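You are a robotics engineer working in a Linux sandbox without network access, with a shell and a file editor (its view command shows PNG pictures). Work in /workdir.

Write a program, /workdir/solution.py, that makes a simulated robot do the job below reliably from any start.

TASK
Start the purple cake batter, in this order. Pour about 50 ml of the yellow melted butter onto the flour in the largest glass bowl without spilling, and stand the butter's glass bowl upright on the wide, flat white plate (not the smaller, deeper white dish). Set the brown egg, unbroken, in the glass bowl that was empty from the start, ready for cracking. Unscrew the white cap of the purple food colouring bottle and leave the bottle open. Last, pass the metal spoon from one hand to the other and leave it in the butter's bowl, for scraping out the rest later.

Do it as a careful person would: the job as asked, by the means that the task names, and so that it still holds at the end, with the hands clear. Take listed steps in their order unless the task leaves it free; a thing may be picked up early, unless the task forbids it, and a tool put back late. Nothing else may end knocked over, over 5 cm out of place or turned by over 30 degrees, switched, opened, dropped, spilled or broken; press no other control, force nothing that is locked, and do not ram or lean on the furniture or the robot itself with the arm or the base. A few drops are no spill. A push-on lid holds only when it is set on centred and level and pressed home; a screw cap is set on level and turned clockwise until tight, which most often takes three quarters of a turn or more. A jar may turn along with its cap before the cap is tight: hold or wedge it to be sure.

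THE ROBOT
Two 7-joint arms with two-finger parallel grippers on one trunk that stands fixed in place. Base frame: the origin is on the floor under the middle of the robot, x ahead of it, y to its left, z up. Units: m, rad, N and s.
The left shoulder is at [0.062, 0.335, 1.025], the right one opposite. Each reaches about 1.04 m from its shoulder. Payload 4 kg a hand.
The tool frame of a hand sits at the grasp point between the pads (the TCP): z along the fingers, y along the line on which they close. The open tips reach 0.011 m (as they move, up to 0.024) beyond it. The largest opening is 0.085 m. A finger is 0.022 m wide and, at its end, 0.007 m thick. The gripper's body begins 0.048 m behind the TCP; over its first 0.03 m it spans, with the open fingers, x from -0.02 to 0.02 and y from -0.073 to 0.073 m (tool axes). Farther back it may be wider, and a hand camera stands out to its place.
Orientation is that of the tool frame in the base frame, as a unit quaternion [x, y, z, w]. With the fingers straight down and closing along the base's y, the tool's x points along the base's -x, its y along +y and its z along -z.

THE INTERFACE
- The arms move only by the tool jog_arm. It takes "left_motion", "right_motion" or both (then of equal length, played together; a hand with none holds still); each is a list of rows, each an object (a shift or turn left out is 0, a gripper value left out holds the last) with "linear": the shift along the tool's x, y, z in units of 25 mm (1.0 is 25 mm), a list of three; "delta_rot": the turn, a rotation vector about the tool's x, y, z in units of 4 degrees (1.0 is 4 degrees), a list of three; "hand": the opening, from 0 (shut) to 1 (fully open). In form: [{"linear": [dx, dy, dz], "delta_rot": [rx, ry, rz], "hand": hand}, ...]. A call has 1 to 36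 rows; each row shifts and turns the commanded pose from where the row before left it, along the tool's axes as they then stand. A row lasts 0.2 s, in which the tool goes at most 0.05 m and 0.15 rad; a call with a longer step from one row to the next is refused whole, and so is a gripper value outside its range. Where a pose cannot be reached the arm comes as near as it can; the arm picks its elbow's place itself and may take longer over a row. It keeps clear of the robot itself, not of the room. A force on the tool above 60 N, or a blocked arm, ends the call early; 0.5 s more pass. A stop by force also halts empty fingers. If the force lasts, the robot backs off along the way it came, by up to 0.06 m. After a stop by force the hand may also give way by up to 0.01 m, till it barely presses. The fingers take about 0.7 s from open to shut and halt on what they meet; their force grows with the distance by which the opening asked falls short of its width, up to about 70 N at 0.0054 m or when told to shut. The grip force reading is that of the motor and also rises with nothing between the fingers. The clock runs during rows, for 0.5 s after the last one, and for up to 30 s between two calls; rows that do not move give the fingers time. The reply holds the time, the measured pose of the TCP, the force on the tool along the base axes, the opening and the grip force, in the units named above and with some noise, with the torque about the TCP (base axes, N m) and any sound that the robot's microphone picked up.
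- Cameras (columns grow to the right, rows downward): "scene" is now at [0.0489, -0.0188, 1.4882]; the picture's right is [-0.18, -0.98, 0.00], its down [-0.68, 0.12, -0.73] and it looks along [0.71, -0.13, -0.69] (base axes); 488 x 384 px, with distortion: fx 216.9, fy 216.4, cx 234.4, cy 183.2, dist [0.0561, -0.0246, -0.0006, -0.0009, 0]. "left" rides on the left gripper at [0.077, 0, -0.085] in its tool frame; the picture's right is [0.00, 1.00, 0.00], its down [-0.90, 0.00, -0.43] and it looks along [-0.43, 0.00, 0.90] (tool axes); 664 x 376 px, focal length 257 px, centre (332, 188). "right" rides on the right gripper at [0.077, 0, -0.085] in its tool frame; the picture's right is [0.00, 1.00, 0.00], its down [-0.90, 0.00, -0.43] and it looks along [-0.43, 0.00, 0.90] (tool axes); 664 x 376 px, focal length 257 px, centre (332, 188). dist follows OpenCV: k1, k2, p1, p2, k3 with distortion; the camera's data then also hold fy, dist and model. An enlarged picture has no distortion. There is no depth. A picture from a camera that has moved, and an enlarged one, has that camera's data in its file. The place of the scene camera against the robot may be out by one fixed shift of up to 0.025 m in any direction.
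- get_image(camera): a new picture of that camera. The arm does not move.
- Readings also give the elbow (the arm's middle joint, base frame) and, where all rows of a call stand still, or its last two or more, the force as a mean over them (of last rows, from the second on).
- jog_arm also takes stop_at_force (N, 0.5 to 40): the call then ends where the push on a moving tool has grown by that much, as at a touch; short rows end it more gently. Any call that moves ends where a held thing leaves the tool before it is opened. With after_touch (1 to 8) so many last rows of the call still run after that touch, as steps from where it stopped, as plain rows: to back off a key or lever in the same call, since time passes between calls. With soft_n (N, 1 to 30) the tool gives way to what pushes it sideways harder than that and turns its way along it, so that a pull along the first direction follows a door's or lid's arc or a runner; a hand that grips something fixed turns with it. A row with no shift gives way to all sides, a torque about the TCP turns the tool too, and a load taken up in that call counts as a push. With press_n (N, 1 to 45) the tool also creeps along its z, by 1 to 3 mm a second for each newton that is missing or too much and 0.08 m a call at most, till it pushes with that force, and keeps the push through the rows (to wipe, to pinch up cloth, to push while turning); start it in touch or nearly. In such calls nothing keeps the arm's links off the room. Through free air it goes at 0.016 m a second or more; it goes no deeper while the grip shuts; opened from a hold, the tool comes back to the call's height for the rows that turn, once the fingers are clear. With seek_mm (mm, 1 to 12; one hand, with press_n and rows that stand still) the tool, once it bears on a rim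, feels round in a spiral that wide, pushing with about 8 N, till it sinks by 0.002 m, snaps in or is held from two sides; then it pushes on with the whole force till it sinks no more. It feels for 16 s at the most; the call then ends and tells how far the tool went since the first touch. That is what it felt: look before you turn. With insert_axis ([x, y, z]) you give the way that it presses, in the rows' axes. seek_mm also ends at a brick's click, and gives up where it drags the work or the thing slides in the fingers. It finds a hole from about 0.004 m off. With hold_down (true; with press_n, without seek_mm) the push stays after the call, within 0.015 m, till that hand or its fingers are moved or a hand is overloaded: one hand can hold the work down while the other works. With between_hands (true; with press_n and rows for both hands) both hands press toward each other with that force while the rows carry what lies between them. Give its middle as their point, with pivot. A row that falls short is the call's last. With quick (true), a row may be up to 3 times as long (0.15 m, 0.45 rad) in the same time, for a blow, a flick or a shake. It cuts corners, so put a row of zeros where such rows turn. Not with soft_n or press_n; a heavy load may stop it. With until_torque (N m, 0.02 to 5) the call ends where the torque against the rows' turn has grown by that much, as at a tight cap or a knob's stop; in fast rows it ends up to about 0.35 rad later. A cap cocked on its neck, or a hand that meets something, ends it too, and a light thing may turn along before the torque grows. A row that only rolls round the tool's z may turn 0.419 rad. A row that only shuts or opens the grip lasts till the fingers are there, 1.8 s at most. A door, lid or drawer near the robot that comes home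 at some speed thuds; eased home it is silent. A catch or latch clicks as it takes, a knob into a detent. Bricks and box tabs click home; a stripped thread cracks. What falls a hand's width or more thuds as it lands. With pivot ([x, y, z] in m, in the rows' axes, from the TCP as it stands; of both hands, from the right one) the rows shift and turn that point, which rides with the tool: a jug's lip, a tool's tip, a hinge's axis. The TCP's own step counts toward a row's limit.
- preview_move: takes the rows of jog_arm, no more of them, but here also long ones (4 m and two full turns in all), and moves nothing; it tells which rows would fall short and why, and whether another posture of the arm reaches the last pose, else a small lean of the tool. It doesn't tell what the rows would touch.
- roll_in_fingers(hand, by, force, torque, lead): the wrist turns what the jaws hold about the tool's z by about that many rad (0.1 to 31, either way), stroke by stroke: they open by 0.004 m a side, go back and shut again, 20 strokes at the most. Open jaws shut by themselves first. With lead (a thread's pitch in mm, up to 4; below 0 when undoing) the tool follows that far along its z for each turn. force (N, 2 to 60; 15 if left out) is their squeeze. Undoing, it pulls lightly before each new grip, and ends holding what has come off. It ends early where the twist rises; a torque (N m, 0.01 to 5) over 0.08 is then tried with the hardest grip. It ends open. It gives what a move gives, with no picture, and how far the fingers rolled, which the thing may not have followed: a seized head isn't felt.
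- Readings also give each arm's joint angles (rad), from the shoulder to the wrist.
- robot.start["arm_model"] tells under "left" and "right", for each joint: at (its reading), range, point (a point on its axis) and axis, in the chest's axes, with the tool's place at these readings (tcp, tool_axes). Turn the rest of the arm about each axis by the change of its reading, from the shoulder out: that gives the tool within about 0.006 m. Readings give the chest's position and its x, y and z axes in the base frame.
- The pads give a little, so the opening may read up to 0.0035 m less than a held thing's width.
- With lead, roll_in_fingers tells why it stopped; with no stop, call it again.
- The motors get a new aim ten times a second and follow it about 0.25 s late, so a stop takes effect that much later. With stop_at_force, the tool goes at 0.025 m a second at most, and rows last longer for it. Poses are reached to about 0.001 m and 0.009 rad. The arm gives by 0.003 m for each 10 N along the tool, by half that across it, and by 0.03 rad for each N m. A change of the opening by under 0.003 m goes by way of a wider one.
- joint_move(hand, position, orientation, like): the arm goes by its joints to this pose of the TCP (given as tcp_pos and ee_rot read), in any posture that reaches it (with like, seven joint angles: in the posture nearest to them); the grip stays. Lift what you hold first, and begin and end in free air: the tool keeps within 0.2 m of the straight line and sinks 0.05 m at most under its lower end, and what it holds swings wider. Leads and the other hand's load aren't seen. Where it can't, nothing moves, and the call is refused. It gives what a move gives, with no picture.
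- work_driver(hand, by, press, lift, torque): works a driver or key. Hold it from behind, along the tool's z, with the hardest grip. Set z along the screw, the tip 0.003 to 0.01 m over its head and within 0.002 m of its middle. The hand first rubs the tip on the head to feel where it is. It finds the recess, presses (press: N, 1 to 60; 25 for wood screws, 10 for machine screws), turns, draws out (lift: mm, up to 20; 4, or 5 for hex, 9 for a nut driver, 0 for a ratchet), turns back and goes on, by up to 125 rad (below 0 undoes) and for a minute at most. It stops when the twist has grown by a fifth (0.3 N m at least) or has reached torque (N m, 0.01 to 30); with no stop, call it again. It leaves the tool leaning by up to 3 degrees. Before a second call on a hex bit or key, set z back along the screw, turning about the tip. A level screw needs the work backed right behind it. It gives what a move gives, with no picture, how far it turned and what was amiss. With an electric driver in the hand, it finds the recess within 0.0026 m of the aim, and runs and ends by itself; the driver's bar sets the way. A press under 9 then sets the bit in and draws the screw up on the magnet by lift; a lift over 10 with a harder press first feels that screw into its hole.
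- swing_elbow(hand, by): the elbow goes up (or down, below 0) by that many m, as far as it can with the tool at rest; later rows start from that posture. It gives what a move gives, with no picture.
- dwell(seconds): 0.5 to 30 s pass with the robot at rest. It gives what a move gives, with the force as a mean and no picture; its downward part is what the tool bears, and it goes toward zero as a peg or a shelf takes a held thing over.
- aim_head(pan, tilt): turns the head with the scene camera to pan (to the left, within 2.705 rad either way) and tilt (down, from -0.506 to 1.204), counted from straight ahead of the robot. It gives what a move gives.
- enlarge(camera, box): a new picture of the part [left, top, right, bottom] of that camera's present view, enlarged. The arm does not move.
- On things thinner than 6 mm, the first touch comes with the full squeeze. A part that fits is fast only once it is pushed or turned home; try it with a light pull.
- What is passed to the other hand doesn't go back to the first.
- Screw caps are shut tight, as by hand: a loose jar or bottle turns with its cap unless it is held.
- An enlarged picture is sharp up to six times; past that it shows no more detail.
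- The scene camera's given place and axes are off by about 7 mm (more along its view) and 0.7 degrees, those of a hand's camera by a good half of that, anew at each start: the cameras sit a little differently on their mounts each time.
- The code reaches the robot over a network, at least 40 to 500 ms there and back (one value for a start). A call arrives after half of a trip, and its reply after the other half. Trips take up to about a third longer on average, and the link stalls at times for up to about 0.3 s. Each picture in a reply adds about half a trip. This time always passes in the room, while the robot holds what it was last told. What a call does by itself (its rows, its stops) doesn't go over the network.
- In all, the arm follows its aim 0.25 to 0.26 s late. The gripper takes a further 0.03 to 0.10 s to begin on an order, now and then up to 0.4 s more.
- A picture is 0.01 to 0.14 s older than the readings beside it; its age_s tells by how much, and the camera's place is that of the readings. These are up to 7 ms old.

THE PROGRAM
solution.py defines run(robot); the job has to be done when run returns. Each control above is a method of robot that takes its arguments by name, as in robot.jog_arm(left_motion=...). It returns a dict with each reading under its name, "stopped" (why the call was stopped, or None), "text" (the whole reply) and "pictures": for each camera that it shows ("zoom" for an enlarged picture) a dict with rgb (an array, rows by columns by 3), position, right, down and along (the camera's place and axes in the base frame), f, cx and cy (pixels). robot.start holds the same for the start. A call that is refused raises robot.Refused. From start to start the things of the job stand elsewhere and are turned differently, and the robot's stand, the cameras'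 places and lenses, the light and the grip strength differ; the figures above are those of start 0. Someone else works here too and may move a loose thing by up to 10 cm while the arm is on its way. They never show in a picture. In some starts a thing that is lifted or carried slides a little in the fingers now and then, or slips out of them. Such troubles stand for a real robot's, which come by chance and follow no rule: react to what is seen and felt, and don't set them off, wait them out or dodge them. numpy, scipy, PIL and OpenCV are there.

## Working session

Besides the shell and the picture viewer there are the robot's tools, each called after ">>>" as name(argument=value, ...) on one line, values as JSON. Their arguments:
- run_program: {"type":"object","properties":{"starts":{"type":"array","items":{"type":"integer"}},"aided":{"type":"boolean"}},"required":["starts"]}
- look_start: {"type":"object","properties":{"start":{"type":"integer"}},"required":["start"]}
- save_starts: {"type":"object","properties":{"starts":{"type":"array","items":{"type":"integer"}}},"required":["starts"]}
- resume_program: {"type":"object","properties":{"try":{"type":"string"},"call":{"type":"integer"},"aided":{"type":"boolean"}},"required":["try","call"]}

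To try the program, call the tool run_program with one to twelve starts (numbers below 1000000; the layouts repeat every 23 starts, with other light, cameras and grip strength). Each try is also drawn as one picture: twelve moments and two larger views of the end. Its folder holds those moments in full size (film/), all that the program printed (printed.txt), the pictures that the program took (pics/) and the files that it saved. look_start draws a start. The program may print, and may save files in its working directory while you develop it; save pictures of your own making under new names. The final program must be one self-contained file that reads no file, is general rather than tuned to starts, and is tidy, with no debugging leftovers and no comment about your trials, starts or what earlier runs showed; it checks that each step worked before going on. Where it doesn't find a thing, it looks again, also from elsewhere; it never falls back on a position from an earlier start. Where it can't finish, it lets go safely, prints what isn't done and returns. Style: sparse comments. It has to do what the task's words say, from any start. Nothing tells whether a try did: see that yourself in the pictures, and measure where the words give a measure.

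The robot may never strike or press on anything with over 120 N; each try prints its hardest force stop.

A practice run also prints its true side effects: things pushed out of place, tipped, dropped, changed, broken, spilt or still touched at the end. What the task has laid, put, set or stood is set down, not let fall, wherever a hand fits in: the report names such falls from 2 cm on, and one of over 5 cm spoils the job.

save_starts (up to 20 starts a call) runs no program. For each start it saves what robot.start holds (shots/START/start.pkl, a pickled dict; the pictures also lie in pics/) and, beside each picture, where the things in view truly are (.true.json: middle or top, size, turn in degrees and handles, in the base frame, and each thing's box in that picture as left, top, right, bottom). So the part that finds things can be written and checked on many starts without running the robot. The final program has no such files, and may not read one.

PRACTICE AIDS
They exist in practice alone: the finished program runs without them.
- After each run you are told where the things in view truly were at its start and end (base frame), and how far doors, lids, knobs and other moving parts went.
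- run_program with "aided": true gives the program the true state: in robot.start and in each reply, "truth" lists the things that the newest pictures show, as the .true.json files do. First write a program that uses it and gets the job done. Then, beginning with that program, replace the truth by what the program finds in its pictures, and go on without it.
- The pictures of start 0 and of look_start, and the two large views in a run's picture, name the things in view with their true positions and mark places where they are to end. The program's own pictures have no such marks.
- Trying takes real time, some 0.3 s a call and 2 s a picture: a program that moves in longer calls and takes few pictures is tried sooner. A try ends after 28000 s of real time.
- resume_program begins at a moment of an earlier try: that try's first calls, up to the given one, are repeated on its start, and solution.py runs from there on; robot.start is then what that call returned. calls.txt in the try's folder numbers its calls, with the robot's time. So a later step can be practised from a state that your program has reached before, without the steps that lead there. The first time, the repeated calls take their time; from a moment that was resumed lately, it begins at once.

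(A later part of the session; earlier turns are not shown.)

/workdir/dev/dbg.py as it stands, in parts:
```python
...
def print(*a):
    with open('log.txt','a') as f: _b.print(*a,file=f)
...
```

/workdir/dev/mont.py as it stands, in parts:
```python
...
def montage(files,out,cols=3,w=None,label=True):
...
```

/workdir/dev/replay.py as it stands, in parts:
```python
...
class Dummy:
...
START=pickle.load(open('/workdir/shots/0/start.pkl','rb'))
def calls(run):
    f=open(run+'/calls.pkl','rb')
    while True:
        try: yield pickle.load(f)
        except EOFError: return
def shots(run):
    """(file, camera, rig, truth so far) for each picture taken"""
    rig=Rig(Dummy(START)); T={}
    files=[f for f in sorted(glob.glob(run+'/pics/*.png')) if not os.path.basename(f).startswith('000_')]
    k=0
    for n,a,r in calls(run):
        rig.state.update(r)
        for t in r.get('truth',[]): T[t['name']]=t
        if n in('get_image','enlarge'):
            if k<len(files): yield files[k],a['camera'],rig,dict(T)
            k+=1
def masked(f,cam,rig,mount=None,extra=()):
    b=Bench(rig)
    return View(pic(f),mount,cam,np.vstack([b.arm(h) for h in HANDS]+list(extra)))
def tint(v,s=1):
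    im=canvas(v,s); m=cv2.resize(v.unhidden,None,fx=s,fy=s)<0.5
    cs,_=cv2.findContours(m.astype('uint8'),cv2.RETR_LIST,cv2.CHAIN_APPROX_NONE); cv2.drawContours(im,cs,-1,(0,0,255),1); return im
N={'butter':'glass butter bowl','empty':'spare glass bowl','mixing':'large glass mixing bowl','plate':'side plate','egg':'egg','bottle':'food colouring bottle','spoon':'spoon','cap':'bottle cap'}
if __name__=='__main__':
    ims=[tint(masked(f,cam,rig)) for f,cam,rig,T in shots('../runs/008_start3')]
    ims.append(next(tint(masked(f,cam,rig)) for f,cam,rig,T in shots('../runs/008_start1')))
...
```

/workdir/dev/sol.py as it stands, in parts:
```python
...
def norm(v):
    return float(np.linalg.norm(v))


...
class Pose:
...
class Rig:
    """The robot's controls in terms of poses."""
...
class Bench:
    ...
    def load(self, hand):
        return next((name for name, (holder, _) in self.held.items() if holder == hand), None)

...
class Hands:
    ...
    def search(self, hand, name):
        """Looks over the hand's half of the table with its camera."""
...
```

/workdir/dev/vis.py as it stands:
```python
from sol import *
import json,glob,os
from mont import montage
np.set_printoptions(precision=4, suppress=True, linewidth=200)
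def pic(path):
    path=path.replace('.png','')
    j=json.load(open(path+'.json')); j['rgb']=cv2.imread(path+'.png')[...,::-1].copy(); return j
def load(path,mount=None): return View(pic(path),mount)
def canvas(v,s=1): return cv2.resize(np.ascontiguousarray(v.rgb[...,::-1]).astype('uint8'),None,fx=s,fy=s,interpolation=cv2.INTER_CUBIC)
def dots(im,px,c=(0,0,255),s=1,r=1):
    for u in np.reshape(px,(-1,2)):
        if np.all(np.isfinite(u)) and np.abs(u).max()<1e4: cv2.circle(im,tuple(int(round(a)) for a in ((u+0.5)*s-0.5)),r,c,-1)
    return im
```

>>> run_program(starts=[23,1,2,4,5,6,7,8,9,10,11,26], aided=true)

```text
start 23: the program ran to its end; ended at 533 s after 168 calls; force stops 0; side effects: none; picture: runs/010_start23/film.png
truly, at the start (base frame, m): glass butter bowl middle [0.72, -0.375, 0.878], turned -65.0 degrees; large glass mixing bowl middle [0.823, -0.092, 0.895], turned 104.0 degrees; side plate middle [0.488, -0.359, 0.86], turned -71.0 degrees; egg middle [0.562, 0.322, 0.878], turned -130.0 degrees; spare glass bowl middle [0.664, 0.166, 0.88], turned 97.0 degrees; food colouring bottle middle [0.543, 0.071, 0.898], turned -150.0 degrees; spoon middle [0.42, -0.106, 0.859], turned 4.0 degrees; bottle cap middle [0.543, 0.071, 0.941], turned -150.0 degrees
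truly, at the end (base frame, m): glass butter bowl middle [0.488, -0.361, 0.885], turned -60.0 degrees; large glass mixing bowl middle [0.823, -0.092, 0.895], turned 104.0 degrees; side plate middle [0.488, -0.359, 0.86], turned -71.0 degrees; egg middle [0.668, 0.197, 0.878], turned -156.0 degrees; spare glass bowl middle [0.664, 0.166, 0.88], turned 97.0 degrees; food colouring bottle middle [0.544, 0.071, 0.898], turned -150.0 degrees; spoon middle [0.45, -0.393, 0.908], turned 45.0 degrees
truly, parts that move: kitchen scale tare button slides from 0 (shut) to 2 (open) mm: -0 at the start, -0 to -0 on the way, -0 at the end; fast button slides from 0 (shut) to 3 (open) mm: -0 at the start, -0 to -0 on the way, -0 at the end; slow button slides from 0 (shut) to 3 (open) mm: -0 at the start, -0 to -0 on the way, -0 at the end; kitchen timer dial turns from 0 (shut) to 355 (open) degrees: 0 at the start, 0 to 0 on the way, 0 at the end

start 1: the program ran to its end; ended at 566 s after 189 calls; force stops 0; side effects: none; picture: runs/010_start1/film.png
truly, at the start (base frame, m): glass butter bowl middle [0.733, -0.361, 0.878], turned 156.0 degrees; large glass mixing bowl middle [0.8, 0.001, 0.895], turned -90.0 degrees; side plate middle [0.499, -0.426, 0.86], turned -15.0 degrees; egg middle [0.551, 0.297, 0.878], turned -4.0 degrees; spare glass bowl middle [0.745, 0.395, 0.88], turned -94.0 degrees; food colouring bottle middle [0.649, 0.06, 0.898], turned -39.0 degrees; spoon middle [0.419, -0.093, 0.859], turned -3.0 degrees; bottle cap middle [0.649, 0.06, 0.941], turned -39.0 degrees
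truly, at the end (base frame, m): glass butter bowl middle [0.501, -0.428, 0.885], turned 167.0 degrees; large glass mixing bowl middle [0.8, 0.001, 0.895], turned -90.0 degrees; side plate middle [0.499, -0.426, 0.86], turned -15.0 degrees; egg middle [0.715, 0.386, 0.878], turned -49.0 degrees; spare glass bowl middle [0.744, 0.395, 0.88], turned -94.0 degrees; food colouring bottle middle [0.631, 0.063, 0.898], turned -36.0 degrees; spoon middle [0.477, -0.472, 0.907], turned 57.0 degrees
truly, parts that move: kitchen scale tare button slides from 0 (shut) to 2 (open) mm: -0 at the start, -0 to -0 on the way, -0 at the end; fast button slides from 0 (shut) to 3 (open) mm: -0 at the start, -0 to -0 on the way, -0 at the end; slow button slides from 0 (shut) to 3 (open) mm: -0 at the start, -0 to -0 on the way, -0 at the end; kitchen timer dial turns from 0 (shut) to 355 (open) degrees: 0 at the start, 0 to 0 on the way, 0 at the end

start 2: the program ran to its end; ended at 321 s after 163 calls; force stops 0; side effects: none; picture: runs/010_start2/film.png
truly, at the start (base frame, m): glass butter bowl middle [0.771, -0.227, 0.878], turned -49.0 degrees; large glass mixing bowl middle [0.83, -0.027, 0.895], turned -1.0 degrees; side plate middle [0.497, -0.279, 0.86], turned 5.0 degrees; egg middle [0.452, 0.02, 0.878], turned -113.0 degrees; spare glass bowl middle [0.665, 0.305, 0.88], turned 38.0 degrees; food colouring bottle middle [0.62, -0.079, 0.898], turned 10.0 degrees; spoon middle [0.475, 0.197, 0.859], turned -132.0 degrees; bottle cap middle [0.62, -0.079, 0.941], turned 10.0 degrees
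truly, at the end (base frame, m): glass butter bowl middle [0.498, -0.277, 0.885], turned -51.0 degrees; large glass mixing bowl middle [0.83, -0.027, 0.895], turned -1.0 degrees; side plate middle [0.497, -0.279, 0.86], turned 5.0 degrees; egg middle [0.651, 0.278, 0.877], turned -119.0 degrees; spare glass bowl middle [0.665, 0.304, 0.88], turned 38.0 degrees; food colouring bottle middle [0.621, -0.079, 0.898], turned 11.0 degrees; spoon middle [0.472, -0.321, 0.907], turned 65.0 degrees
truly, parts that move: kitchen scale tare button slides from 0 (shut) to 2 (open) mm: -0 at the start, -0 to -0 on the way, -0 at the end; kitchen timer dial turns from 0 (shut) to 355 (open) degrees: 0 at the start, 0 to 0 on the way, 0 at the end

start 4: the program ran to its end; ended at 354 s after 197 calls; force stops 0; side effects: none; picture: runs/010_start4/film.png
truly, at the start (base frame, m): glass butter bowl middle [0.688, -0.314, 0.878], turned 53.0 degrees; large glass mixing bowl middle [0.72, -0.079, 0.895], turned 84.0 degrees; side plate middle [0.44, -0.371, 0.86], turned -169.0 degrees; egg middle [0.328, 0.066, 0.878], turned 102.0 degrees; spare glass bowl middle [0.608, 0.333, 0.88], turned 4.0 degrees; food colouring bottle middle [0.574, -0.13, 0.898], turned -41.0 degrees; spoon middle [0.479, -0.022, 0.859], turned 112.0 degrees; bottle cap middle [0.574, -0.13, 0.941], turned -41.0 degrees
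truly, at the end (base frame, m): glass butter bowl middle [0.444, -0.371, 0.885], turned 93.0 degrees; large glass mixing bowl middle [0.72, -0.079, 0.895], turned 84.0 degrees; side plate middle [0.44, -0.371, 0.86], turned -169.0 degrees; egg middle [0.608, 0.333, 0.875], turned 61.0 degrees; spare glass bowl middle [0.608, 0.333, 0.88], turned 4.0 degrees; food colouring bottle middle [0.575, -0.128, 0.898], turned -36.0 degrees; spoon middle [0.418, -0.413, 0.907], turned 62.0 degrees
truly, parts that move: kitchen scale tare button slides from 0 (shut) to 2 (open) mm: -0 at the start, -0 to -0 on the way, -0 at the end; fast button slides from 0 (shut) to 3 (open) mm: -0 at the start, -0 to -0 on the way, -0 at the end; slow button slides from 0 (shut) to 3 (open) mm: -0 at the start, -0 to -0 on the way, -0 at the end; kitchen timer dial turns from 0 (shut) to 355 (open) degrees: 0 at the start, 0 to 0 on the way, 0 at the end

start 5: the program ran to its end; ended at 330 s after 163 calls; force stops 0; side effects: none; picture: runs/010_start5/film.png
truly, at the start (base frame, m): glass butter bowl middle [0.79, -0.253, 0.878], turned 100.0 degrees; large glass mixing bowl middle [0.794, 0.022, 0.895], turned -9.0 degrees; side plate middle [0.461, -0.428, 0.86], turned 44.0 degrees; egg middle [0.426, 0.432, 0.878], turned -131.0 degrees; spare glass bowl middle [0.613, 0.425, 0.88], turned 145.0 degrees; food colouring bottle middle [0.663, -0.237, 0.898], turned -70.0 degrees; spoon middle [0.57, -0.027, 0.859], turned -124.0 degrees; bottle cap middle [0.663, -0.237, 0.941], turned -70.0 degrees
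truly, at the end (base frame, m): glass butter bowl middle [0.463, -0.425, 0.885], turned 106.0 degrees; large glass mixing bowl middle [0.794, 0.022, 0.895], turned -9.0 degrees; side plate middle [0.461, -0.428, 0.86], turned 44.0 degrees; egg middle [0.622, 0.454, 0.878], turned -118.0 degrees; spare glass bowl middle [0.613, 0.425, 0.88], turned 145.0 degrees; food colouring bottle middle [0.663, -0.237, 0.898], turned -73.0 degrees; spoon middle [0.436, -0.467, 0.907], turned 61.0 degrees
truly, parts that move: kitchen scale tare button slides from 0 (shut) to 2 (open) mm: -0 at the start, -0 to -0 on the way, -0 at the end; fast button slides from 0 (shut) to 3 (open) mm: -0 at the start, -0 to -0 on the way, -0 at the end; kitchen timer dial turns from 0 (shut) to 355 (open) degrees: 0 at the start, 0 to 0 on the way, 0 at the end; slow button slides from 0 (shut) to 3 (open) mm: -0 at the start, -0 to -0 on the way, -0 at the end

start 6: the program ran to its end; ended at 333 s after 163 calls; force stops 0; side effects: none; picture: runs/010_start6/film.png
truly, at the start (base frame, m): glass butter bowl middle [0.668, -0.196, 0.878], turned 179.0 degrees; large glass mixing bowl middle [0.713, -0.002, 0.895], turned -97.0 degrees; side plate middle [0.432, -0.416, 0.86], turned 25.0 degrees; egg middle [0.507, 0.127, 0.878], turned 137.0 degrees; spare glass bowl middle [0.571, 0.384, 0.88], turned -171.0 degrees; food colouring bottle middle [0.476, -0.007, 0.898], turned 129.0 degrees; spoon middle [0.402, 0.008, 0.859], turned 98.0 degrees; bottle cap middle [0.476, -0.007, 0.941], turned 129.0 degrees
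truly, at the end (base frame, m): glass butter bowl middle [0.436, -0.412, 0.885], turned -167.0 degrees; large glass mixing bowl middle [0.713, -0.002, 0.895], turned -97.0 degrees; side plate middle [0.432, -0.416, 0.86], turned 25.0 degrees; egg middle [0.601, 0.374, 0.878], turned 108.0 degrees; spare glass bowl middle [0.571, 0.384, 0.88], turned -171.0 degrees; food colouring bottle middle [0.475, -0.006, 0.898], turned 134.0 degrees; spoon middle [0.398, -0.445, 0.907], turned 46.0 degrees
truly, parts that move: kitchen scale tare button slides from 0 (shut) to 2 (open) mm: -0 at the start, -0 to -0 on the way, -0 at the end; kitchen timer dial turns from 0 (shut) to 355 (open) degrees: 0 at the start, 0 to 0 on the way, 0 at the end; fast button slides from 0 (shut) to 3 (open) mm: -0 at the start, -0 to -0 on the way, -0 at the end

start 7: the program ran to its end; ended at 329 s after 179 calls; force stops 0; side effects: none; picture: runs/010_start7/film.png
truly, at the start (base frame, m): glass butter bowl middle [0.799, -0.241, 0.878], turned -169.0 degrees; large glass mixing bowl middle [0.833, -0.024, 0.895], turned 4.0 degrees; side plate middle [0.551, -0.433, 0.86], turned -1.0 degrees; egg middle [0.504, 0.195, 0.878], turned -80.0 degrees; spare glass bowl middle [0.677, 0.365, 0.88], turned -97.0 degrees; food colouring bottle middle [0.642, 0.073, 0.898], turned 105.0 degrees; spoon middle [0.523, -0.016, 0.859], turned -45.0 degrees; bottle cap middle [0.642, 0.073, 0.941], turned 105.0 degrees
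truly, at the end (base frame, m): glass butter bowl middle [0.55, -0.434, 0.885], turned -171.0 degrees; large glass mixing bowl middle [0.833, -0.024, 0.895], turned 4.0 degrees; side plate middle [0.551, -0.433, 0.86], turned -1.0 degrees; egg middle [0.656, 0.388, 0.878], turned -94.0 degrees; spare glass bowl middle [0.677, 0.365, 0.88], turned -97.0 degrees; food colouring bottle middle [0.641, 0.073, 0.898], turned 114.0 degrees; spoon middle [0.526, -0.478, 0.907], turned 61.0 degrees
truly, parts that move: kitchen scale tare button slides from 0 (shut) to 2 (open) mm: -0 at the start, -0 to -0 on the way, -0 at the end; kitchen timer dial turns from 0 (shut) to 355 (open) degrees: 0 at the start, 0 to 0 on the way, 0 at the end; fast button slides from 0 (shut) to 3 (open) mm: -0 at the start, -0 to -0 on the way, -0 at the end; slow button slides from 0 (shut) to 3 (open) mm: -0 at the start, -0 to -0 on the way, -0 at the end

start 8: the program ran to its end; ended at 342 s after 161 calls; force stops 0; side effects: none; picture: runs/010_start8/film.png
truly, at the start (base frame, m): glass butter bowl middle [0.684, -0.199, 0.878], turned 108.0 degrees; large glass mixing bowl middle [0.744, 0.021, 0.895], turned 78.0 degrees; side plate middle [0.416, -0.362, 0.86], turned 155.0 degrees; egg middle [0.405, 0.467, 0.878], turned 16.0 degrees; spare glass bowl middle [0.604, 0.32, 0.88], turned -68.0 degrees; food colouring bottle middle [0.39, -0.03, 0.898], turned 23.0 degrees; spoon middle [0.408, 0.133, 0.859], turned 87.0 degrees; bottle cap middle [0.39, -0.03, 0.941], turned 23.0 degrees
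truly, at the end (base frame, m): glass butter bowl middle [0.42, -0.363, 0.885], turned 124.0 degrees; large glass mixing bowl middle [0.744, 0.021, 0.895], turned 78.0 degrees; side plate middle [0.416, -0.362, 0.86], turned 155.0 degrees; egg middle [0.581, 0.298, 0.877], turned -19.0 degrees; spare glass bowl middle [0.604, 0.32, 0.88], turned -68.0 degrees; food colouring bottle middle [0.391, -0.031, 0.898], turned 22.0 degrees; spoon middle [0.395, -0.407, 0.907], turned 60.0 degrees
truly, parts that move: kitchen scale tare button slides from 0 (shut) to 2 (open) mm: -0 at the start, -0 to -0 on the way, -0 at the end; kitchen timer dial turns from 0 (shut) to 355 (open) degrees: 0 at the start, 0 to 0 on the way, 0 at the end

start 9: the program ran to its end; ended at 331 s after 170 calls; force stops 0; side effects: none; picture: runs/010_start9/film.png
truly, at the start (base frame, m): glass butter bowl middle [0.716, -0.361, 0.878], turned 179.0 degrees; large glass mixing bowl middle [0.807, -0.094, 0.895], turned 1.0 degrees; side plate middle [0.437, -0.265, 0.86], turned 93.0 degrees; egg middle [0.574, -0.021, 0.878], turned -68.0 degrees; spare glass bowl middle [0.679, 0.194, 0.88], turned -16.0 degrees; food colouring bottle middle [0.648, 0.029, 0.898], turned -162.0 degrees; spoon middle [0.426, -0.053, 0.859], turned -152.0 degrees; bottle cap middle [0.648, 0.029, 0.941], turned -162.0 degrees
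truly, at the end (base frame, m): glass butter bowl middle [0.442, -0.265, 0.885], turned -164.0 degrees; large glass mixing bowl middle [0.807, -0.094, 0.895], turned 1.0 degrees; side plate middle [0.437, -0.265, 0.86], turned 93.0 degrees; egg middle [0.652, 0.21, 0.878], turned -76.0 degrees; spare glass bowl middle [0.679, 0.194, 0.88], turned -16.0 degrees; food colouring bottle middle [0.648, 0.03, 0.898], turned -156.0 degrees; spoon middle [0.428, -0.312, 0.907], turned 76.0 degrees
truly, parts that move: kitchen scale tare button slides from 0 (shut) to 2 (open) mm: -0 at the start, -0 to -0 on the way, -0 at the end; fast button slides from 0 (shut) to 3 (open) mm: -0 at the start, -0 to -0 on the way, -0 at the end; slow button slides from 0 (shut) to 3 (open) mm: -0 at the start, -0 to -0 on the way, -0 at the end; kitchen timer dial turns from 0 (shut) to 355 (open) degrees: 0 at the start, 0 to 0 on the way, 0 at the end

start 10: the program ran to its end; ended at 358 s after 173 calls; force stops 0; side effects: none; picture: runs/010_start10/film.png
truly, at the start (base frame, m): glass butter bowl middle [0.774, -0.332, 0.878], turned 90.0 degrees; large glass mixing bowl middle [0.809, -0.143, 0.895], turned 91.0 degrees; side plate middle [0.453, -0.474, 0.86], turned 14.0 degrees; egg middle [0.473, 0.269, 0.878], turned -67.0 degrees; spare glass bowl middle [0.681, 0.363, 0.88], turned -29.0 degrees; food colouring bottle middle [0.656, -0.212, 0.898], turned -144.0 degrees; spoon middle [0.546, 0.013, 0.859], turned 150.0 degrees; bottle cap middle [0.656, -0.212, 0.941], turned -144.0 degrees
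truly, at the end (base frame, m): glass butter bowl middle [0.455, -0.474, 0.885], turned 80.0 degrees; large glass mixing bowl middle [0.809, -0.143, 0.895], turned 91.0 degrees; side plate middle [0.453, -0.474, 0.86], turned 14.0 degrees; egg middle [0.694, 0.336, 0.877], turned -114.0 degrees; spare glass bowl middle [0.681, 0.362, 0.88], turned -29.0 degrees; food colouring bottle middle [0.656, -0.212, 0.898], turned -145.0 degrees; spoon middle [0.414, -0.505, 0.908], turned 45.0 degrees
truly, parts that move: kitchen scale tare button slides from 0 (shut) to 2 (open) mm: -0 at the start, -0 to -0 on the way, -0 at the end; fast button slides from 0 (shut) to 3 (open) mm: -0 at the start, -0 to -0 on the way, -0 at the end; slow button slides from 0 (shut) to 3 (open) mm: -0 at the start, -0 to -0 on the way, -0 at the end; kitchen timer dial turns from 0 (shut) to 355 (open) degrees: 0 at the start, 0 to 0 on the way, 0 at the end

start 11: the program ran to its end; ended at 336 s after 158 calls; force stops 0; side effects: none; picture: runs/010_start11/film.png
truly, at the start (base frame, m): glass butter bowl middle [0.708, -0.327, 0.878], turned -1.0 degrees; large glass mixing bowl middle [0.827, -0.104, 0.895], turned 13.0 degrees; side plate middle [0.517, -0.344, 0.86], turned 88.0 degrees; egg middle [0.401, 0.113, 0.878], turned -27.0 degrees; spare glass bowl middle [0.632, 0.375, 0.88], turned 24.0 degrees; food colouring bottle middle [0.642, -0.132, 0.898], turned -32.0 degrees; spoon middle [0.561, -0.002, 0.859], turned -92.0 degrees; bottle cap middle [0.642, -0.132, 0.941], turned -32.0 degrees
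truly, at the end (base frame, m): glass butter bowl middle [0.52, -0.345, 0.885], turned 0.0 degrees; large glass mixing bowl middle [0.827, -0.104, 0.895], turned 13.0 degrees; side plate middle [0.517, -0.344, 0.86], turned 88.0 degrees; egg middle [0.656, 0.356, 0.877], turned -44.0 degrees; spare glass bowl middle [0.632, 0.375, 0.88], turned 25.0 degrees; food colouring bottle middle [0.642, -0.133, 0.898], turned -34.0 degrees; spoon middle [0.496, -0.388, 0.907], turned 63.0 degrees
truly, parts that move: kitchen scale tare button slides from 0 (shut) to 2 (open) mm: -0 at the start, -0 to -0 on the way, -0 at the end; fast button slides from 0 (shut) to 3 (open) mm: -0 at the start, -0 to -0 on the way, -0 at the end; slow button slides from 0 (shut) to 3 (open) mm: -0 at the start, -0 to -0 on the way, -0 at the end; kitchen timer dial turns from 0 (shut) to 355 (open) degrees: 0 at the start, 0 to 0 on the way, 0 at the end

start 26: the program ran to its end; ended at 326 s after 162 calls; force stops 0; side effects: none; picture: runs/010_start26/film.png
truly, at the start (base frame, m): glass butter bowl middle [0.74, -0.199, 0.878], turned 48.0 degrees; large glass mixing bowl middle [0.8, 0.001, 0.895], turned -90.0 degrees; side plate middle [0.468, -0.31, 0.86], turned -10.0 degrees; egg middle [0.532, 0.022, 0.878], turned 106.0 degrees; spare glass bowl middle [0.668, 0.344, 0.88], turned 57.0 degrees; food colouring bottle middle [0.566, 0.116, 0.898], turned -168.0 degrees; spoon middle [0.434, -0.051, 0.859], turned -77.0 degrees; bottle cap middle [0.566, 0.116, 0.941], turned -168.0 degrees
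truly, at the end (base frame, m): glass butter bowl middle [0.474, -0.309, 0.885], turned 44.0 degrees; large glass mixing bowl middle [0.8, 0.001, 0.895], turned -90.0 degrees; side plate middle [0.468, -0.31, 0.86], turned -10.0 degrees; egg middle [0.691, 0.324, 0.877], turned 76.0 degrees; spare glass bowl middle [0.668, 0.343, 0.88], turned 57.0 degrees; food colouring bottle middle [0.567, 0.116, 0.898], turned -166.0 degrees; spoon middle [0.446, -0.351, 0.908], turned 62.0 degrees
truly, parts that move: kitchen scale tare button slides from 0 (shut) to 2 (open) mm: -0 at the start, -0 to -0 on the way, -0 at the end; kitchen timer dial turns from 0 (shut) to 355 (open) degrees: 0 at the start, 0 to 0 on the way, 0 at the end
```

```bash
cd /workdir; for d in runs/010_*; do echo "$d: $(grep -E '^BUTTER' $d/log.txt | awk '{printf "%.0f ",$2}') | $(grep -E '^TOUCH' $d/log.txt | awk '{printf "%s %.1f; ",$2,$3*1000}') | $(grep -E '^(Trying|Not done|All done|The )' $d/log.txt | tr '\n' ';') | unseen: $(grep -E 'note .* False' $d/log.txt | awk '{printf "%s/%s ",$4,$5}')"; done; grep WEIGHT runs/010_*/log.txt; grep -h "   text" runs/010_*/log.txt | cut -c1-250 | sort | uniq -c | sort -rn | head -20
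```

```text
runs/010_start1: 80 35  | True -0.4; True 0.4; True 0.0; True 2.2;  | Trying to open the bottle: the right hand did not arrive: it fell short;Trying to open the bottle: the right hand did not arrive: it fell short;All done.; | unseen: empty/scene bottle/right bottle/scene bottle/right bottle/right butter/scene 
runs/010_start10: 82 36  | True 0.8; True 0.4; True -0.3; True -6.0;  | All done.; | unseen: empty/scene 
runs/010_start11: 80 29  | True -0.2; True 0.7; True -0.9; True -2.7;  | All done.; | unseen: butter/scene 
runs/010_start2: 76 29  | True 0.8; True 0.4; True -0.4; True -4.0;  | All done.; | unseen: plate/right butter/scene 
runs/010_start23: 80 33  | True -0.6; True 0.6; True -0.0; True -5.0;  | All done.; | unseen: plate/right butter/scene 
runs/010_start26: 78 27  | True 2.3; True 0.5; True 0.1; True -4.8;  | All done.; | unseen: 
runs/010_start4: 77 30  | True 0.2; True 0.3; True -0.4; True -2.3;  | Trying to set the egg in the empty bowl: the fingers missed the egg;Trying to set the egg in the empty bowl: the fingers missed the egg;All done.; | unseen: empty/scene empty/left empty/scene empty/left empty/scene 
runs/010_start5: 83 34  | True 4.0; True 0.5; True -0.7; True -2.7;  | All done.; | unseen: 
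runs/010_start6: 73 27  | True 5.0; True 0.6; True -0.7; True -5.2;  | All done.; | unseen: 
runs/010_start7: 82 32  | True -0.8; True 0.1; True -0.1; True 0.8;  | All done.; | unseen: bottle/scene bottle/scene bottle/left plate/right butter/scene 
runs/010_start8: 78 30  | True 1.2; True 0.5; True 0.4; True -0.2;  | All done.; | unseen: bottle/left 
runs/010_start9: 69 19  | True 2.7; True 0.3; True -0.4; True -4.4;  | All done.; | unseen: bottle/scene bottle/scene bottle/left 
runs/010_start1/log.txt:WEIGHT 79.90390592149183 [-2.58, -2.56, -2.6]
runs/010_start1/log.txt:WEIGHT 34.830351076010935 [-2.19, -2.16, -2.12]
runs/010_start23/log.txt:WEIGHT 79.90390592149183 [-2.6, -2.56, -2.61]
runs/010_start23/log.txt:WEIGHT 32.76178733776626 [-2.11, -2.14, -2.19]
      1    text 106 ["right hand out of reach, approached as far as the arm can: row 4 (row 4: the arm would meet the robot's body; short by 0.022 m and 0.0 rad)"]
      1    text 105 ["right hand out of reach, approached as far as the arm can: row 1 (row 1: the arm would meet the robot's body; short by 0.007 m and 0.0 rad)"]
      1    text 102 ["right hand out of reach, approached as far as the arm can: row 1 (row 1: the arm would meet the robot's body; short by 0.005 m and 0.052 rad)"]
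      1    text 101 ["right hand out of reach, approached as far as the arm can: row 3 (row 3: the arm would meet the robot's body; short by 0.005 m and 0.052 rad)"]
```

```bash
cd /workdir; cat > dev/errs.py <<'EOF'
import sys,re,glob,numpy as np
for d in sys.argv[1:]:
    for l in open(d+'/log.txt'):
        m=re.search(r'ERR \[(.*?)\]',l)
        if m:
            e=np.array(m.group(1).split(),float)
            if np.linalg.norm(e)>6: print(d[5:],l.strip()[:190])
EOF
python3 dev/errs.py runs/010_* | head -50; ls runs/010_start4/film
```

```text
010_start1 t=370.6 pic91 note egg left True at [0.7151 0.3853 0.8712] yaw 0 tilt 90.0 ERR [ 0.1 -0.7 -6.8] true [0.715, 0.386, 0.878] yaw -49.0 tilt 68
010_start10 t=180.8 pic85 note egg left True at [0.6918 0.3352 0.8713] yaw 0 tilt 90.0 ERR [-2.2 -0.8 -5.7] true [0.694, 0.336, 0.877] yaw -114.0 tilt 72
010_start10 t=284.7 pic135 note spoon left True at [0.5401 0.0153 0.8588] yaw 150 tilt 0.0 ERR [-5.9  2.3 -0.2] true [0.546, 0.013, 0.859] yaw 150.0 tilt 0
010_start10 t=336.0 pic163 note spoon scene True at [ 0.4267 -0.5171  0.9869] yaw 44 tilt 30.0 ERR [ 6.7 -3.1 -5.1] true [0.42, -0.514, 0.992] yaw 48.0 tilt 29
010_start23 t=371.0 pic92 note egg left True at [0.6654 0.197  0.8712] yaw 0 tilt 90.0 ERR [-2.6  0.  -6.8] true [0.668, 0.197, 0.878] yaw -156.0 tilt 67
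010_start23 t=516.0 pic160 note spoon scene True at [ 0.4552 -0.3997  0.9846] yaw 47 tilt 30.0 ERR [ 5.2 -1.7 -3.4] true [0.45, -0.398, 0.988] yaw 47.0 tilt 30
010_start26 t=176.5 pic85 note egg left True at [0.6909 0.3252 0.871 ] yaw 0 tilt 90.0 ERR [-0.1  1.2 -6. ] true [0.691, 0.324, 0.877] yaw 76.0 tilt 70
010_start26 t=305.0 pic151 note spoon scene True at [0.4408 0.0091 0.9383] yaw 87 tilt 22.5 ERR [ 1.8  5.1 -3.7] true [0.439, 0.004, 0.942] yaw 89.0 tilt 22
010_start4 t=305.9 pic168 note spoon left True at [ 0.477  -0.0163  0.8591] yaw 112 tilt 0.0 ERR [-2.   5.7  0.1] true [0.479, -0.022, 0.859] yaw 112.0 tilt 0
010_start5 t=170.8 pic85 note egg left True at [0.6207 0.4541 0.8717] yaw 0 tilt 90.0 ERR [-1.3  0.1 -6.3] true [0.622, 0.454, 0.878] yaw -118.0 tilt 68
010_start6 t=171.8 pic85 note egg left True at [0.5991 0.3746 0.8717] yaw 0 tilt 90.0 ERR [-1.9  0.6 -6.3] true [0.601, 0.374, 0.878] yaw 108.0 tilt 67
010_start6 t=303.6 pic150 note spoon scene True at [0.4411 0.008  0.9865] yaw 85 tilt 24.7 ERR [ 2.1  5.  -3.5] true [0.439, 0.003, 0.99] yaw 89.0 tilt 23
010_start6 t=309.8 pic153 note spoon scene True at [ 0.4007 -0.4544  0.9877] yaw 46 tilt 29.8 ERR [ 4.7 -2.4 -3.3] true [0.396, -0.452, 0.991] yaw 50.0 tilt 28
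010_start7 t=174.3 pic97 note egg left True at [0.6544 0.3888 0.8714] yaw 0 tilt 90.0 ERR [-1.6  0.8 -6.6] true [0.656, 0.388, 0.878] yaw -94.0 tilt 67
010_start8 t=183.2 pic85 note egg left True at [0.5814 0.299  0.8705] yaw 0 tilt 90.0 ERR [ 0.4  1.  -6.5] true [0.581, 0.298, 0.877] yaw -19.0 tilt 68
010_start9 t=178.3 pic89 note egg left True at [0.6507 0.21   0.8714] yaw 0 tilt 90.0 ERR [-1.3 -0.  -6.6] true [0.652, 0.21, 0.878] yaw -76.0 tilt 66
010_start9 t=311.1 pic159 note spoon scene True at [0.5218 0.0105 0.9368] yaw 88 tilt 22.4 ERR [ 2.8  5.5 -3.2] true [0.519, 0.005, 0.94] yaw 90.0 tilt 22
00_0s.png
01_14s.png
02_40s.png
03_79s.png
04_99s.png
05_118s.png
06_150s.png
07_181s.png
08_221s.png
09_259s.png
10_309s.png
11_354s.png
```

```bash
cd /workdir; sed -n '/=== set_egg/,/=== open_bottle/p' runs/010_start4/log.txt | grep -v "^PLAN" | sed -E 's/q=\[[^]]*\] //; s/ T=\[[^]]*\]//' | cut -c1-170 | head -70; echo; grep -h -E "grip\].* left .*open=0.04[0-3]" runs/010_*/log.txt | sed -E 's/.*(open=[0-9.]+ gf=[0-9.]+).*/\1/' | awk '{printf "%s %s; ",$1,$2}'
```

```text
=== set_egg t=128.4 call 63 22:55:28
[64 grip] t=129.4 left p=[0.2997, 0.5521, 1.2003] F=[0.3, -0.5, -0.3] open=0.0753 gf=0.1 stop=None
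  t=129.4 pic65 note egg scene True at [0.3273 0.066  0.8781] yaw 0 tilt 0.0 ERR [-0.7  0.   0.1] true [0.328, 0.066, 0.878] yaw 102.0 tilt 0
  t=133.8 pic67 note egg left True at [0.3282 0.0664 0.8781] yaw 0 tilt 0.0 ERR [0.2 0.4 0.1] true [0.328, 0.066, 0.878] yaw 102.0 tilt 0
TAKE egg 0.12 True 0.0009 0.002
  t=135.6 pic69 note egg left True at [0.3283 0.0667 0.8781] yaw 0 tilt 0.0 ERR [0.3 0.7 0.1] true [0.328, 0.066, 0.878] yaw 102.0 tilt 0
TAKE egg 0.06 True 0.0004 0.001
[70 jog] t=138.8 left p=[0.3271, 0.0691, 0.8845] F=[-0.1, -0.6, -0.6] open=0.0753 gf=0.1 stop=None
  t=138.8 pic71 note egg left True at [0.3281 0.0664 0.8781] yaw 0 tilt 0.0 ERR [0.1 0.4 0.1] true [0.328, 0.066, 0.878] yaw 102.0 tilt 0
TAKE egg 0 True 0.0004 0.001
[72 grip] t=141.2 left p=[0.3277, 0.068, 0.8851] F=[0.0, -0.1, -0.3] open=0.0406 gf=1.6 stop=None
Trying to set the egg in the empty bowl: the fingers missed the egg
=== recover t=141.2 call 72 22:55:48
[73 grip] t=142.2 left p=[0.3276, 0.0683, 0.884] F=[-0.5, 0.7, 0.1] open=0.0656 gf=0.0 stop=None
[75 grip] t=145.2 right p=[0.3011, -0.5481, 1.2007] F=[-0.1, -0.1, 0.3] open=0.06 gf=0.0 stop=None
=== set_egg t=145.2 call 75 22:55:53
  t=145.2 pic76 note empty scene False true [0.608, 0.333, 0.88] yaw 4.0 tilt 0
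  t=145.2 pic77 note empty left False true [0.608, 0.333, 0.88] yaw 4.0 tilt 0
  t=151.2 pic80 note empty scene True at [0.6083 0.3336 0.8801] yaw 0 tilt 0.0 ERR [0.3 0.6 0.1] true [0.608, 0.333, 0.88] yaw 4.0 tilt 0
  t=151.2 pic81 note egg scene True at [0.3546 0.0929 0.8716] yaw 0 tilt 90.0 ERR [-1.4 -0.1  1.6] true [0.356, 0.093, 0.87] yaw 130.0 tilt 89
[82 grip] t=153.8 left p=[0.2997, 0.5501, 1.2005] F=[0.6, 0.0, 0.9] open=0.0756 gf=0.1 stop=None
  t=153.8 pic83 note egg scene True at [0.3547 0.093  0.8716] yaw 0 tilt 90.0 ERR [-1.3 -0.   1.6] true [0.356, 0.093, 0.87] yaw 130.0 tilt 89
  t=158.1 pic85 note egg left True at [0.3558 0.0934 0.8716] yaw 0 tilt 90.0 ERR [-0.2  0.4  1.6] true [0.356, 0.093, 0.87] yaw 130.0 tilt 89
TAKE egg 0.12 True 0.0012 0.011
  t=160.1 pic87 note egg left True at [0.3557 0.0932 0.8716] yaw 0 tilt 90.0 ERR [-0.3  0.2  1.6] true [0.356, 0.093, 0.87] yaw 130.0 tilt 89
TAKE egg 0.06 True 0.0002 0.002
[88 jog] t=163.7 left p=[0.3543, 0.0903, 0.8788] F=[-0.5, 0.6, 0.5] open=0.0756 gf=0.0 stop=None
  t=163.7 pic89 note egg left True at [0.3553 0.0939 0.8716] yaw 0 tilt 90.0 ERR [-0.7  0.9  1.6] true [0.356, 0.093, 0.87] yaw 130.0 tilt 89
TAKE egg 0 True 0.0009 0.038
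[90 grip] t=165.6 left p=[0.3544, 0.0904, 0.879] F=[0.9, 0.6, 0.8] open=0.0411 gf=2.9 stop=None
Trying to set the egg in the empty bowl: the fingers missed the egg
=== recover t=165.6 call 90 22:56:25
[91 grip] t=166.8 left p=[0.3544, 0.0904, 0.8791] F=[0.4, 0.3, -0.9] open=0.0659 gf=0.0 stop=None
[93 grip] t=169.8 right p=[0.3012, -0.5481, 1.2007] F=[0.1, -0.2, -0.6] open=0.0849 gf=0.0 stop=None
=== set_egg t=169.8 call 93 22:56:31
  t=169.8 pic94 note empty scene False true [0.608, 0.333, 0.88] yaw 4.0 tilt 0
  t=169.8 pic95 note empty left False true [0.608, 0.333, 0.88] yaw 4.0 tilt 0
  t=174.3 pic97 note empty scene True at [0.6082 0.3337 0.8801] yaw 0 tilt 0.0 ERR [0.2 0.7 0.1] true [0.608, 0.333, 0.88] yaw 4.0 tilt 0
  t=174.3 pic98 note egg scene True at [0.3551 0.0922 0.8716] yaw 0 tilt 90.0 ERR [-0.9 -0.8  1.6] true [0.356, 0.093, 0.87] yaw 130.0 tilt 89
[99 grip] t=176.4 left p=[0.2971, 0.5501, 1.2001] F=[-0.4, 0.0, -0.5] open=0.075 gf=0.0 stop=None
  t=176.4 pic100 note egg scene True at [0.3551 0.0921 0.8716] yaw 0 tilt 90.0 ERR [-0.9 -0.9  1.6] true [0.356, 0.093, 0.87] yaw 130.0 tilt 89
  t=181.0 pic102 note egg left True at [0.3561 0.0924 0.8716] yaw 0 tilt 90.0 ERR [ 0.1 -0.6  1.6] true [0.356, 0.093, 0.87] yaw 130.0 tilt 89
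TAKE egg 0.12 True 0.0011 0.007
  t=183.7 pic104 note egg left True at [0.3565 0.0926 0.8716] yaw 0 tilt 90.0 ERR [ 0.5 -0.4  1.6] true [0.356, 0.093, 0.87] yaw 130.0 tilt 89
TAKE egg 0.06 True 0.0004 0.002
[105 jog] t=187.1 left p=[0.3535, 0.0898, 0.8792] F=[0.2, 0.2, -0.5] open=0.075 gf=0.0 stop=None
  t=187.1 pic106 note egg left True at [0.3555 0.093  0.8716] yaw 0 tilt 90.0 ERR [-0.5 -0.   1.6] true [0.356, 0.093, 0.87] yaw 130.0 tilt 89
TAKE egg 0 True 0.0011 0.037
[107 grip] t=189.0 left p=[0.3536, 0.0898, 0.8795] F=[-0.4, -0.2, -0.3] open=0.0411 gf=6.5 stop=None
  t=190.6 pic109 note empty scene False true [0.608, 0.333, 0.88] yaw 4.0 tilt 0
  t=194.9 pic111 note empty left True at [0.6076 0.3339 0.8801] yaw 0 tilt 0.0 ERR [-0.4  0.9  0.1] true [0.608, 0.333, 0.88] yaw 4.0 tilt 0
PUT egg 0.00227346966166434 3.9454105451537534e-16
[113 jog] t=199.9 left p=[0.6031, 0.3343, 0.8937] F=[-0.2, -0.2, -1.1] open=0.0411 gf=6.6 stop=None
[114 jog] t=202.0 left p=[0.6045, 0.3342, 0.8838] F=[-0.3, 0.3, 0.7] open=0.0411 gf=6.0 stop=stopped in row 8 (left hand): the force on the tool changed by as much as was
TOUCH True 0.0002981440927053436 stopped in row 8 (left hand): the force on the tool changed by as much as was asked; the commanded pose now lies on the row's line, as fa
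[115 grip] t=203.0 left p=[0.6044, 0.3342, 0.8838] F=[0.3, -0.3, 0.5] open=0.0548 gf=0.0 stop=None
[117 grip] t=205.9 left p=[0.5927, 0.3394, 0.964] F=[-0.2, -0.7, 0.4] open=0.0848 gf=0.1 stop=None
  t=205.9 pic118 note empty left True at [0.6075 0.3339 0.8801] yaw 0 tilt 0.0 ERR [-0.5  0.9  0.1] true [0.608, 0.333, 0.88] yaw 4.0 tilt 0
  t=205.9 pic119 note egg left True at [0.6062 0.3341 0.8716] yaw 0 tilt 90.0 ERR [-1.8  1.1 -3.4] true [0.608, 0.333, 0.875] yaw 61.0 tilt 89
=== open_bottle t=210.4 call 120 22:57:42

open=0.0428 gf=13.4; open=0.0406 gf=0.0; open=0.0428 gf=16.4; open=0.0423 gf=10.0; open=0.042 gf=7.6; open=0.0414 gf=5.1; open=0.0402 gf=0.1; open=0.0419 gf=12.7; open=0.0406 gf=1.6; open=0.0411 gf=2.9; open=0.0411 gf=6.5; open=0.0418 gf=8.2; open=0.0415 gf=5.3; open=0.0424 gf=11.1; open=0.0402 gf=0.1; open=0.0424 gf=17.5; open=0.0428 gf=11.7; 
```

```bash
cd /workdir; sed -n '/=== open_bottle/,/=== lay_cap/p' runs/010_start1/log.txt | sed -E 's/ T=\[[^]]*\]//' | cut -c1-190 | head -50; grep -E "note bottle" runs/010_start7/log.txt runs/010_start9/log.txt runs/010_start8/log.txt | cut -c6-150 | grep -B1 -A1 False
```

```text
=== open_bottle t=375.9 call 92 23:01:51
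  t=375.9 pic93 note bottle scene True at [0.6505 0.0604 0.8977] yaw 0 tilt 0.0 ERR [ 1.5  0.4 -0.3] true [0.649, 0.06, 0.898] yaw -39.0 tilt 0
[94 grip] t=377.7 right p=[0.3021, -0.5501, 1.2009] q=[-1.939, -0.204, -0.763, 1.52, -0.367, 1.571, 0.836] F=[-0.5, -0.2, -0.8] open=0.0701 gf=0.2 stop=None
  t=377.7 pic95 note bottle scene True at [0.6506 0.0603 0.8977] yaw 0 tilt 0.0 ERR [ 1.6  0.3 -0.3] true [0.649, 0.06, 0.898] yaw -39.0 tilt 0
PLAN right 24 24 1.85 3
  t=384.9 pic97 note bottle right False true [0.649, 0.06, 0.898] yaw -39.0 tilt 0
TAKE bottle 0.1 False 0.0 0.0
  t=384.9 pic98 note bottle scene False true [0.649, 0.06, 0.898] yaw -39.0 tilt 0
  t=386.9 pic100 note bottle right True at [0.6496 0.0606 0.8977] yaw 0 tilt 0.0 ERR [ 0.6  0.6 -0.3] true [0.649, 0.06, 0.898] yaw -39.0 tilt 0
PLAN right 24 24 1.24 1
   text 101 ["right hand out of reach, approached as far as the arm can: row 3 (row 3: the arm would meet the robot's body; short by 0.005 m and 0.052 rad)"]
   text 102 ["right hand out of reach, approached as far as the arm can: row 1 (row 1: the arm would meet the robot's body; short by 0.005 m and 0.052 rad)"]
Trying to open the bottle: the right hand did not arrive: it fell short
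=== recover t=391.2 call 102 23:02:15
[103 grip] t=392.2 left p=[0.3001, 0.55, 1.1988] q=[-0.778, -0.159, 0.099, 1.559, -0.147, 1.484, 0.574] F=[0.2, -0.2, -0.5] open=0.0855 gf=0.1 stop=None
[104 grip] t=393.4 right p=[0.5452, 0.0375, 0.9248] q=[-1.346, -1.604, -1.607, 2.135, -2.798, 0.59, 1.255] F=[-0.3, 0.0, 0.0] open=0.0849 gf=0.1 stop=None
   text 105 ["right hand out of reach, approached as far as the arm can: row 1 (row 1: the arm would meet the robot's body; short by 0.007 m and 0.0 rad)"]
=== open_bottle t=394.3 call 105 23:02:17
PLAN right 1 1 2.72 swing
   text 106 ["right hand out of reach, approached as far as the arm can: row 4 (row 4: the arm would meet the robot's body; short by 0.022 m and 0.0 rad)"]
Trying to open the bottle: the right hand did not arrive: it fell short
=== recover t=396.1 call 106 23:02:20
[107 grip] t=397.1 left p=[0.3001, 0.55, 1.1988] q=[-0.778, -0.159, 0.099, 1.559, -0.147, 1.484, 0.574] F=[0.1, -0.6, 0.1] open=0.0855 gf=0.0 stop=None
[108 grip] t=398.1 right p=[0.5461, 0.0378, 1.0243] q=[-1.333, -1.361, -1.468, 2.115, -2.515, 0.565, 1.251] F=[-0.1, 0.3, -1.1] open=0.0849 gf=0.0 stop=None
=== open_bottle t=398.1 call 108 23:02:22
PLAN right 1 1 1.44 1
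  t=404.2 pic111 note bottle scene True at [0.6505 0.0604 0.8977] yaw 0 tilt 0.0 ERR [ 1.5  0.4 -0.3] true [0.649, 0.06, 0.898] yaw -39.0 tilt 0
[112 grip] t=406.2 right p=[0.3009, -0.5492, 1.1999] q=[-1.717, -0.185, -0.613, 1.536, -0.318, 1.538, 0.773] F=[1.0, -0.4, 0.1] open=0.07 gf=0.0 stop=None
  t=406.2 pic113 note bottle scene True at [0.6506 0.0603 0.8977] yaw 0 tilt 0.0 ERR [ 1.6  0.3 -0.3] true [0.649, 0.06, 0.898] yaw -39.0 tilt 0
PLAN right 24 24 2.93 4
  t=417.6 pic115 note bottle right False true [0.649, 0.06, 0.898] yaw -39.0 tilt 0
TAKE bottle 0.1 False 0.0 0.0
  t=417.6 pic116 note bottle scene True at [0.6509 0.0603 0.8977] yaw 0 tilt 0.0 ERR [ 1.9  0.3 -0.3] true [0.649, 0.06, 0.898] yaw -39.0 tilt 0
  t=420.2 pic118 note bottle right True at [0.6501 0.061  0.8977] yaw 0 tilt 0.0 ERR [ 1.1  1.  -0.3] true [0.649, 0.06, 0.898] yaw -39.0 tilt 0
TAKE bottle 0.06 True 0.0008 0.0
[119 jog] t=424.0 right p=[0.6409, 0.0593, 0.9042] q=[0.595, 1.018, -0.412, 1.862, 2.445, 1.346, -2.679] F=[-1.0, 0.0, 0.0] open=0.07 gf=0.0 stop=None
  t=424.0 pic120 note bottle right False true [0.649, 0.06, 0.898] yaw -39.0 tilt 0
TAKE bottle 0 False 0.0 0.0
[121 grip] t=426.5 right p=[0.6406, 0.0594, 0.9041] q=[0.595, 1.019, -0.412, 1.864, 2.445, 1.347, -2.679] F=[-0.1, 0.8, 0.0] open=0.0318 gf=69.8 stop=None
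PLAN right 5 4 0.94 1
[125 grip] t=431.6 left p=[0.3001, 0.55, 1.1988] q=[-0.778, -0.159, 0.099, 1.559, -0.147, 1.484, 0.574] F=[-0.1, 0.0, -0.3] open=0.0406 gf=0.0 stop=None
PLAN left 12 12 -1.29 1
[127 jog] t=439.3 left p=[0.6315, 0.0626, 0.9573] q=[0.253, 0.906, -0.527, 0.813, 0.408, 1.494, 0.077] F=[0.0, 0.1, -0.9] open=0.0406 gf=0.1 stop=None
[128 grip] t=440.6 left p=[0.6309, 0.061, 0.9576] q=[0.255, 0.908, -0.529, 0.81, 0.407, 1.497, 0.077] F=[-1.8, -1.9, 1.2] open=0.0234 gf=72.7 stop=None
[130 grip] t=445.9 left p=[0.6315, 0.0626, 0.9586] q=[0.374, 0.866, -0.183, 0.813, 0.145, 1.47, -1.546] F=[0.5, 0.9, 0.2] open=0.0379 gf=0.1 stop=None
[132 grip] t=451.8 left p=[0.6301, 0.0617, 0.9582] q=[0.257, 0.908, -0.524, 0.806, 0.401, 1.504, 0.077] F=[-2.9, -2.0, 1.3] open=0.0234 gf=72.4 stop=None
[134 jog] t=457.9 left p=[0.6306, 0.0622, 0.9625] q=[0.372, 0.862, -0.187, 0.808, 0.147, 1.478, -1.548] F=[-1.0, -0.7, -0.3] open=0.0234 gf=72.9 stop=stopped in row 6 (left hand): the force 
[135 grip] t=459.1 left p=[0.6319, 0.0622, 0.9624] q=[0.372, 0.866, -0.187, 0.801, 0.147, 1.482, -1.548] F=[0.0, 0.3, 0.4] open=0.0381 gf=0.0 stop=None
[137 grip] t=464.2 left p=[0.6307, 0.0619, 0.9597] q=[0.262, 0.909, -0.529, 0.801, 0.415, 1.51, 0.07] F=[0.8, 0.8, 0.7] open=0.0232 gf=73.0 stop=None
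[139 jog] t=470.5 left p=[0.6307, 0.0599, 0.9714] q=[0.382, 0.86, -0.159, 0.778, 0.117, 1.506, -1.531] F=[0.7, 0.6, 0.0] open=0.0232 gf=72.5 stop=None
010_start7/log.txt:  t=58.7 pic30 note bottle scene False true [0.642, 0.073, 0.898] yaw 105.0 tilt 0
010_start7/log.txt:  t=58.7 pic33 note bottle scene False true [0.642, 0.073, 0.898] yaw 105.0 tilt 0
010_start7/log.txt:  t=82.5 pic35 note bottle left False true [0.642, 0.073, 0.898] yaw 105.0 tilt 0
010_start7/log.txt:  t=85.1 pic37 note bottle left True at [0.6421 0.074  0.8979] yaw 0 tilt 0.0 ERR [ 0.1  1.  -0.1] true [0.642, 0.073, 0.898] 
--
010_start7/log.txt:  t=265.0 pic141 note bottle scene True at [0.6404 0.0735 0.8979] yaw 0 tilt 0.0 ERR [-0.6  0.5 -0.1] true [0.641, 0.073, 0.89
010_start9/log.txt:  t=57.1 pic24 note bottle scene False true [0.648, 0.029, 0.898] yaw -162.0 tilt 0
010_start9/log.txt:  t=57.1 pic27 note bottle scene False true [0.648, 0.029, 0.898] yaw -162.0 tilt 0
010_start9/log.txt:  t=81.7 pic29 note bottle left False true [0.648, 0.029, 0.898] yaw -162.0 tilt 0
010_start9/log.txt:  t=84.2 pic31 note bottle left True at [0.6479 0.0295 0.8979] yaw 0 tilt 0.0 ERR [-0.1  0.5 -0.1] true [0.648, 0.029, 0.898] 
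--
010_start8/log.txt:  t=199.0 pic94 note bottle left True at [ 0.3896 -0.031   0.897 ] yaw 0 tilt 0.0 ERR [-0.4 -1.  -1. ] true [0.39, -0.03, 0.89
010_start8/log.txt:  t=202.8 pic96 note bottle left False true [0.39, -0.03, 0.898] yaw 23.0 tilt 0
010_start8/log.txt:  t=272.6 pic123 note bottle scene True at [ 0.3909 -0.0296  0.897 ] yaw 0 tilt 0.0 ERR [-0.1  1.4 -1. ] true [0.391, -0.031, 
```

```bash
cd /workdir/dev; cat > t8.py <<'EOF'
# pictures of logged looks: t8.py run:call ...
from replay import *
import sys
def P(v): return Pose(np.array(v[0]),np.array(v[1]))
def looks(run):
    """call number -> (file, camera, state, truth)"""
    files=[f for f in sorted(glob.glob(run+'/pics/*.png')) if not os.path.basename(f).startswith('000_')]
    out={};k=0;st=dict(START);T={}
    for i,(n,a,r) in enumerate(calls(run)):
        st.update(r)
        for t in r.get('truth',[]): T[t['name']]=t
        if n in('get_image','enlarge'): out[i+1]=(files[k],a['camera'],dict(st),dict(T)); k+=1
    return out
def mounts(run):
    S=pickle.load(open(run+'/state_pour_butter.pkl','rb')); return {k:P(v) for k,v in S['mounts'].items()},S['table']
def view_of(run,call,L=None):
    L=L or looks(run); f,cam,st,T=L[call]; rig=Rig(Dummy(START)); rig.state.update(st)
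    return masked(f,cam,rig,mounts(run)[0].get(cam)),rig,T
if __name__=='__main__':
    ims=[]
    for a in sys.argv[3:]:
        r,c=a.split(':'); v,_,_=view_of('../runs/'+r,int(c)); im=tint(v); cv2.putText(im,a,(3,14),0,0.5,(0,0,255),1); ims.append(im)
    montage(ims,'m.png',int(sys.argv[1]),int(sys.argv[2]))
EOF
python3 t8.py 3 560 010_start7:32 010_start9:26 010_start1:98 010_start1:97 010_start1:120 010_start8:96
```

```text
(no output)
```

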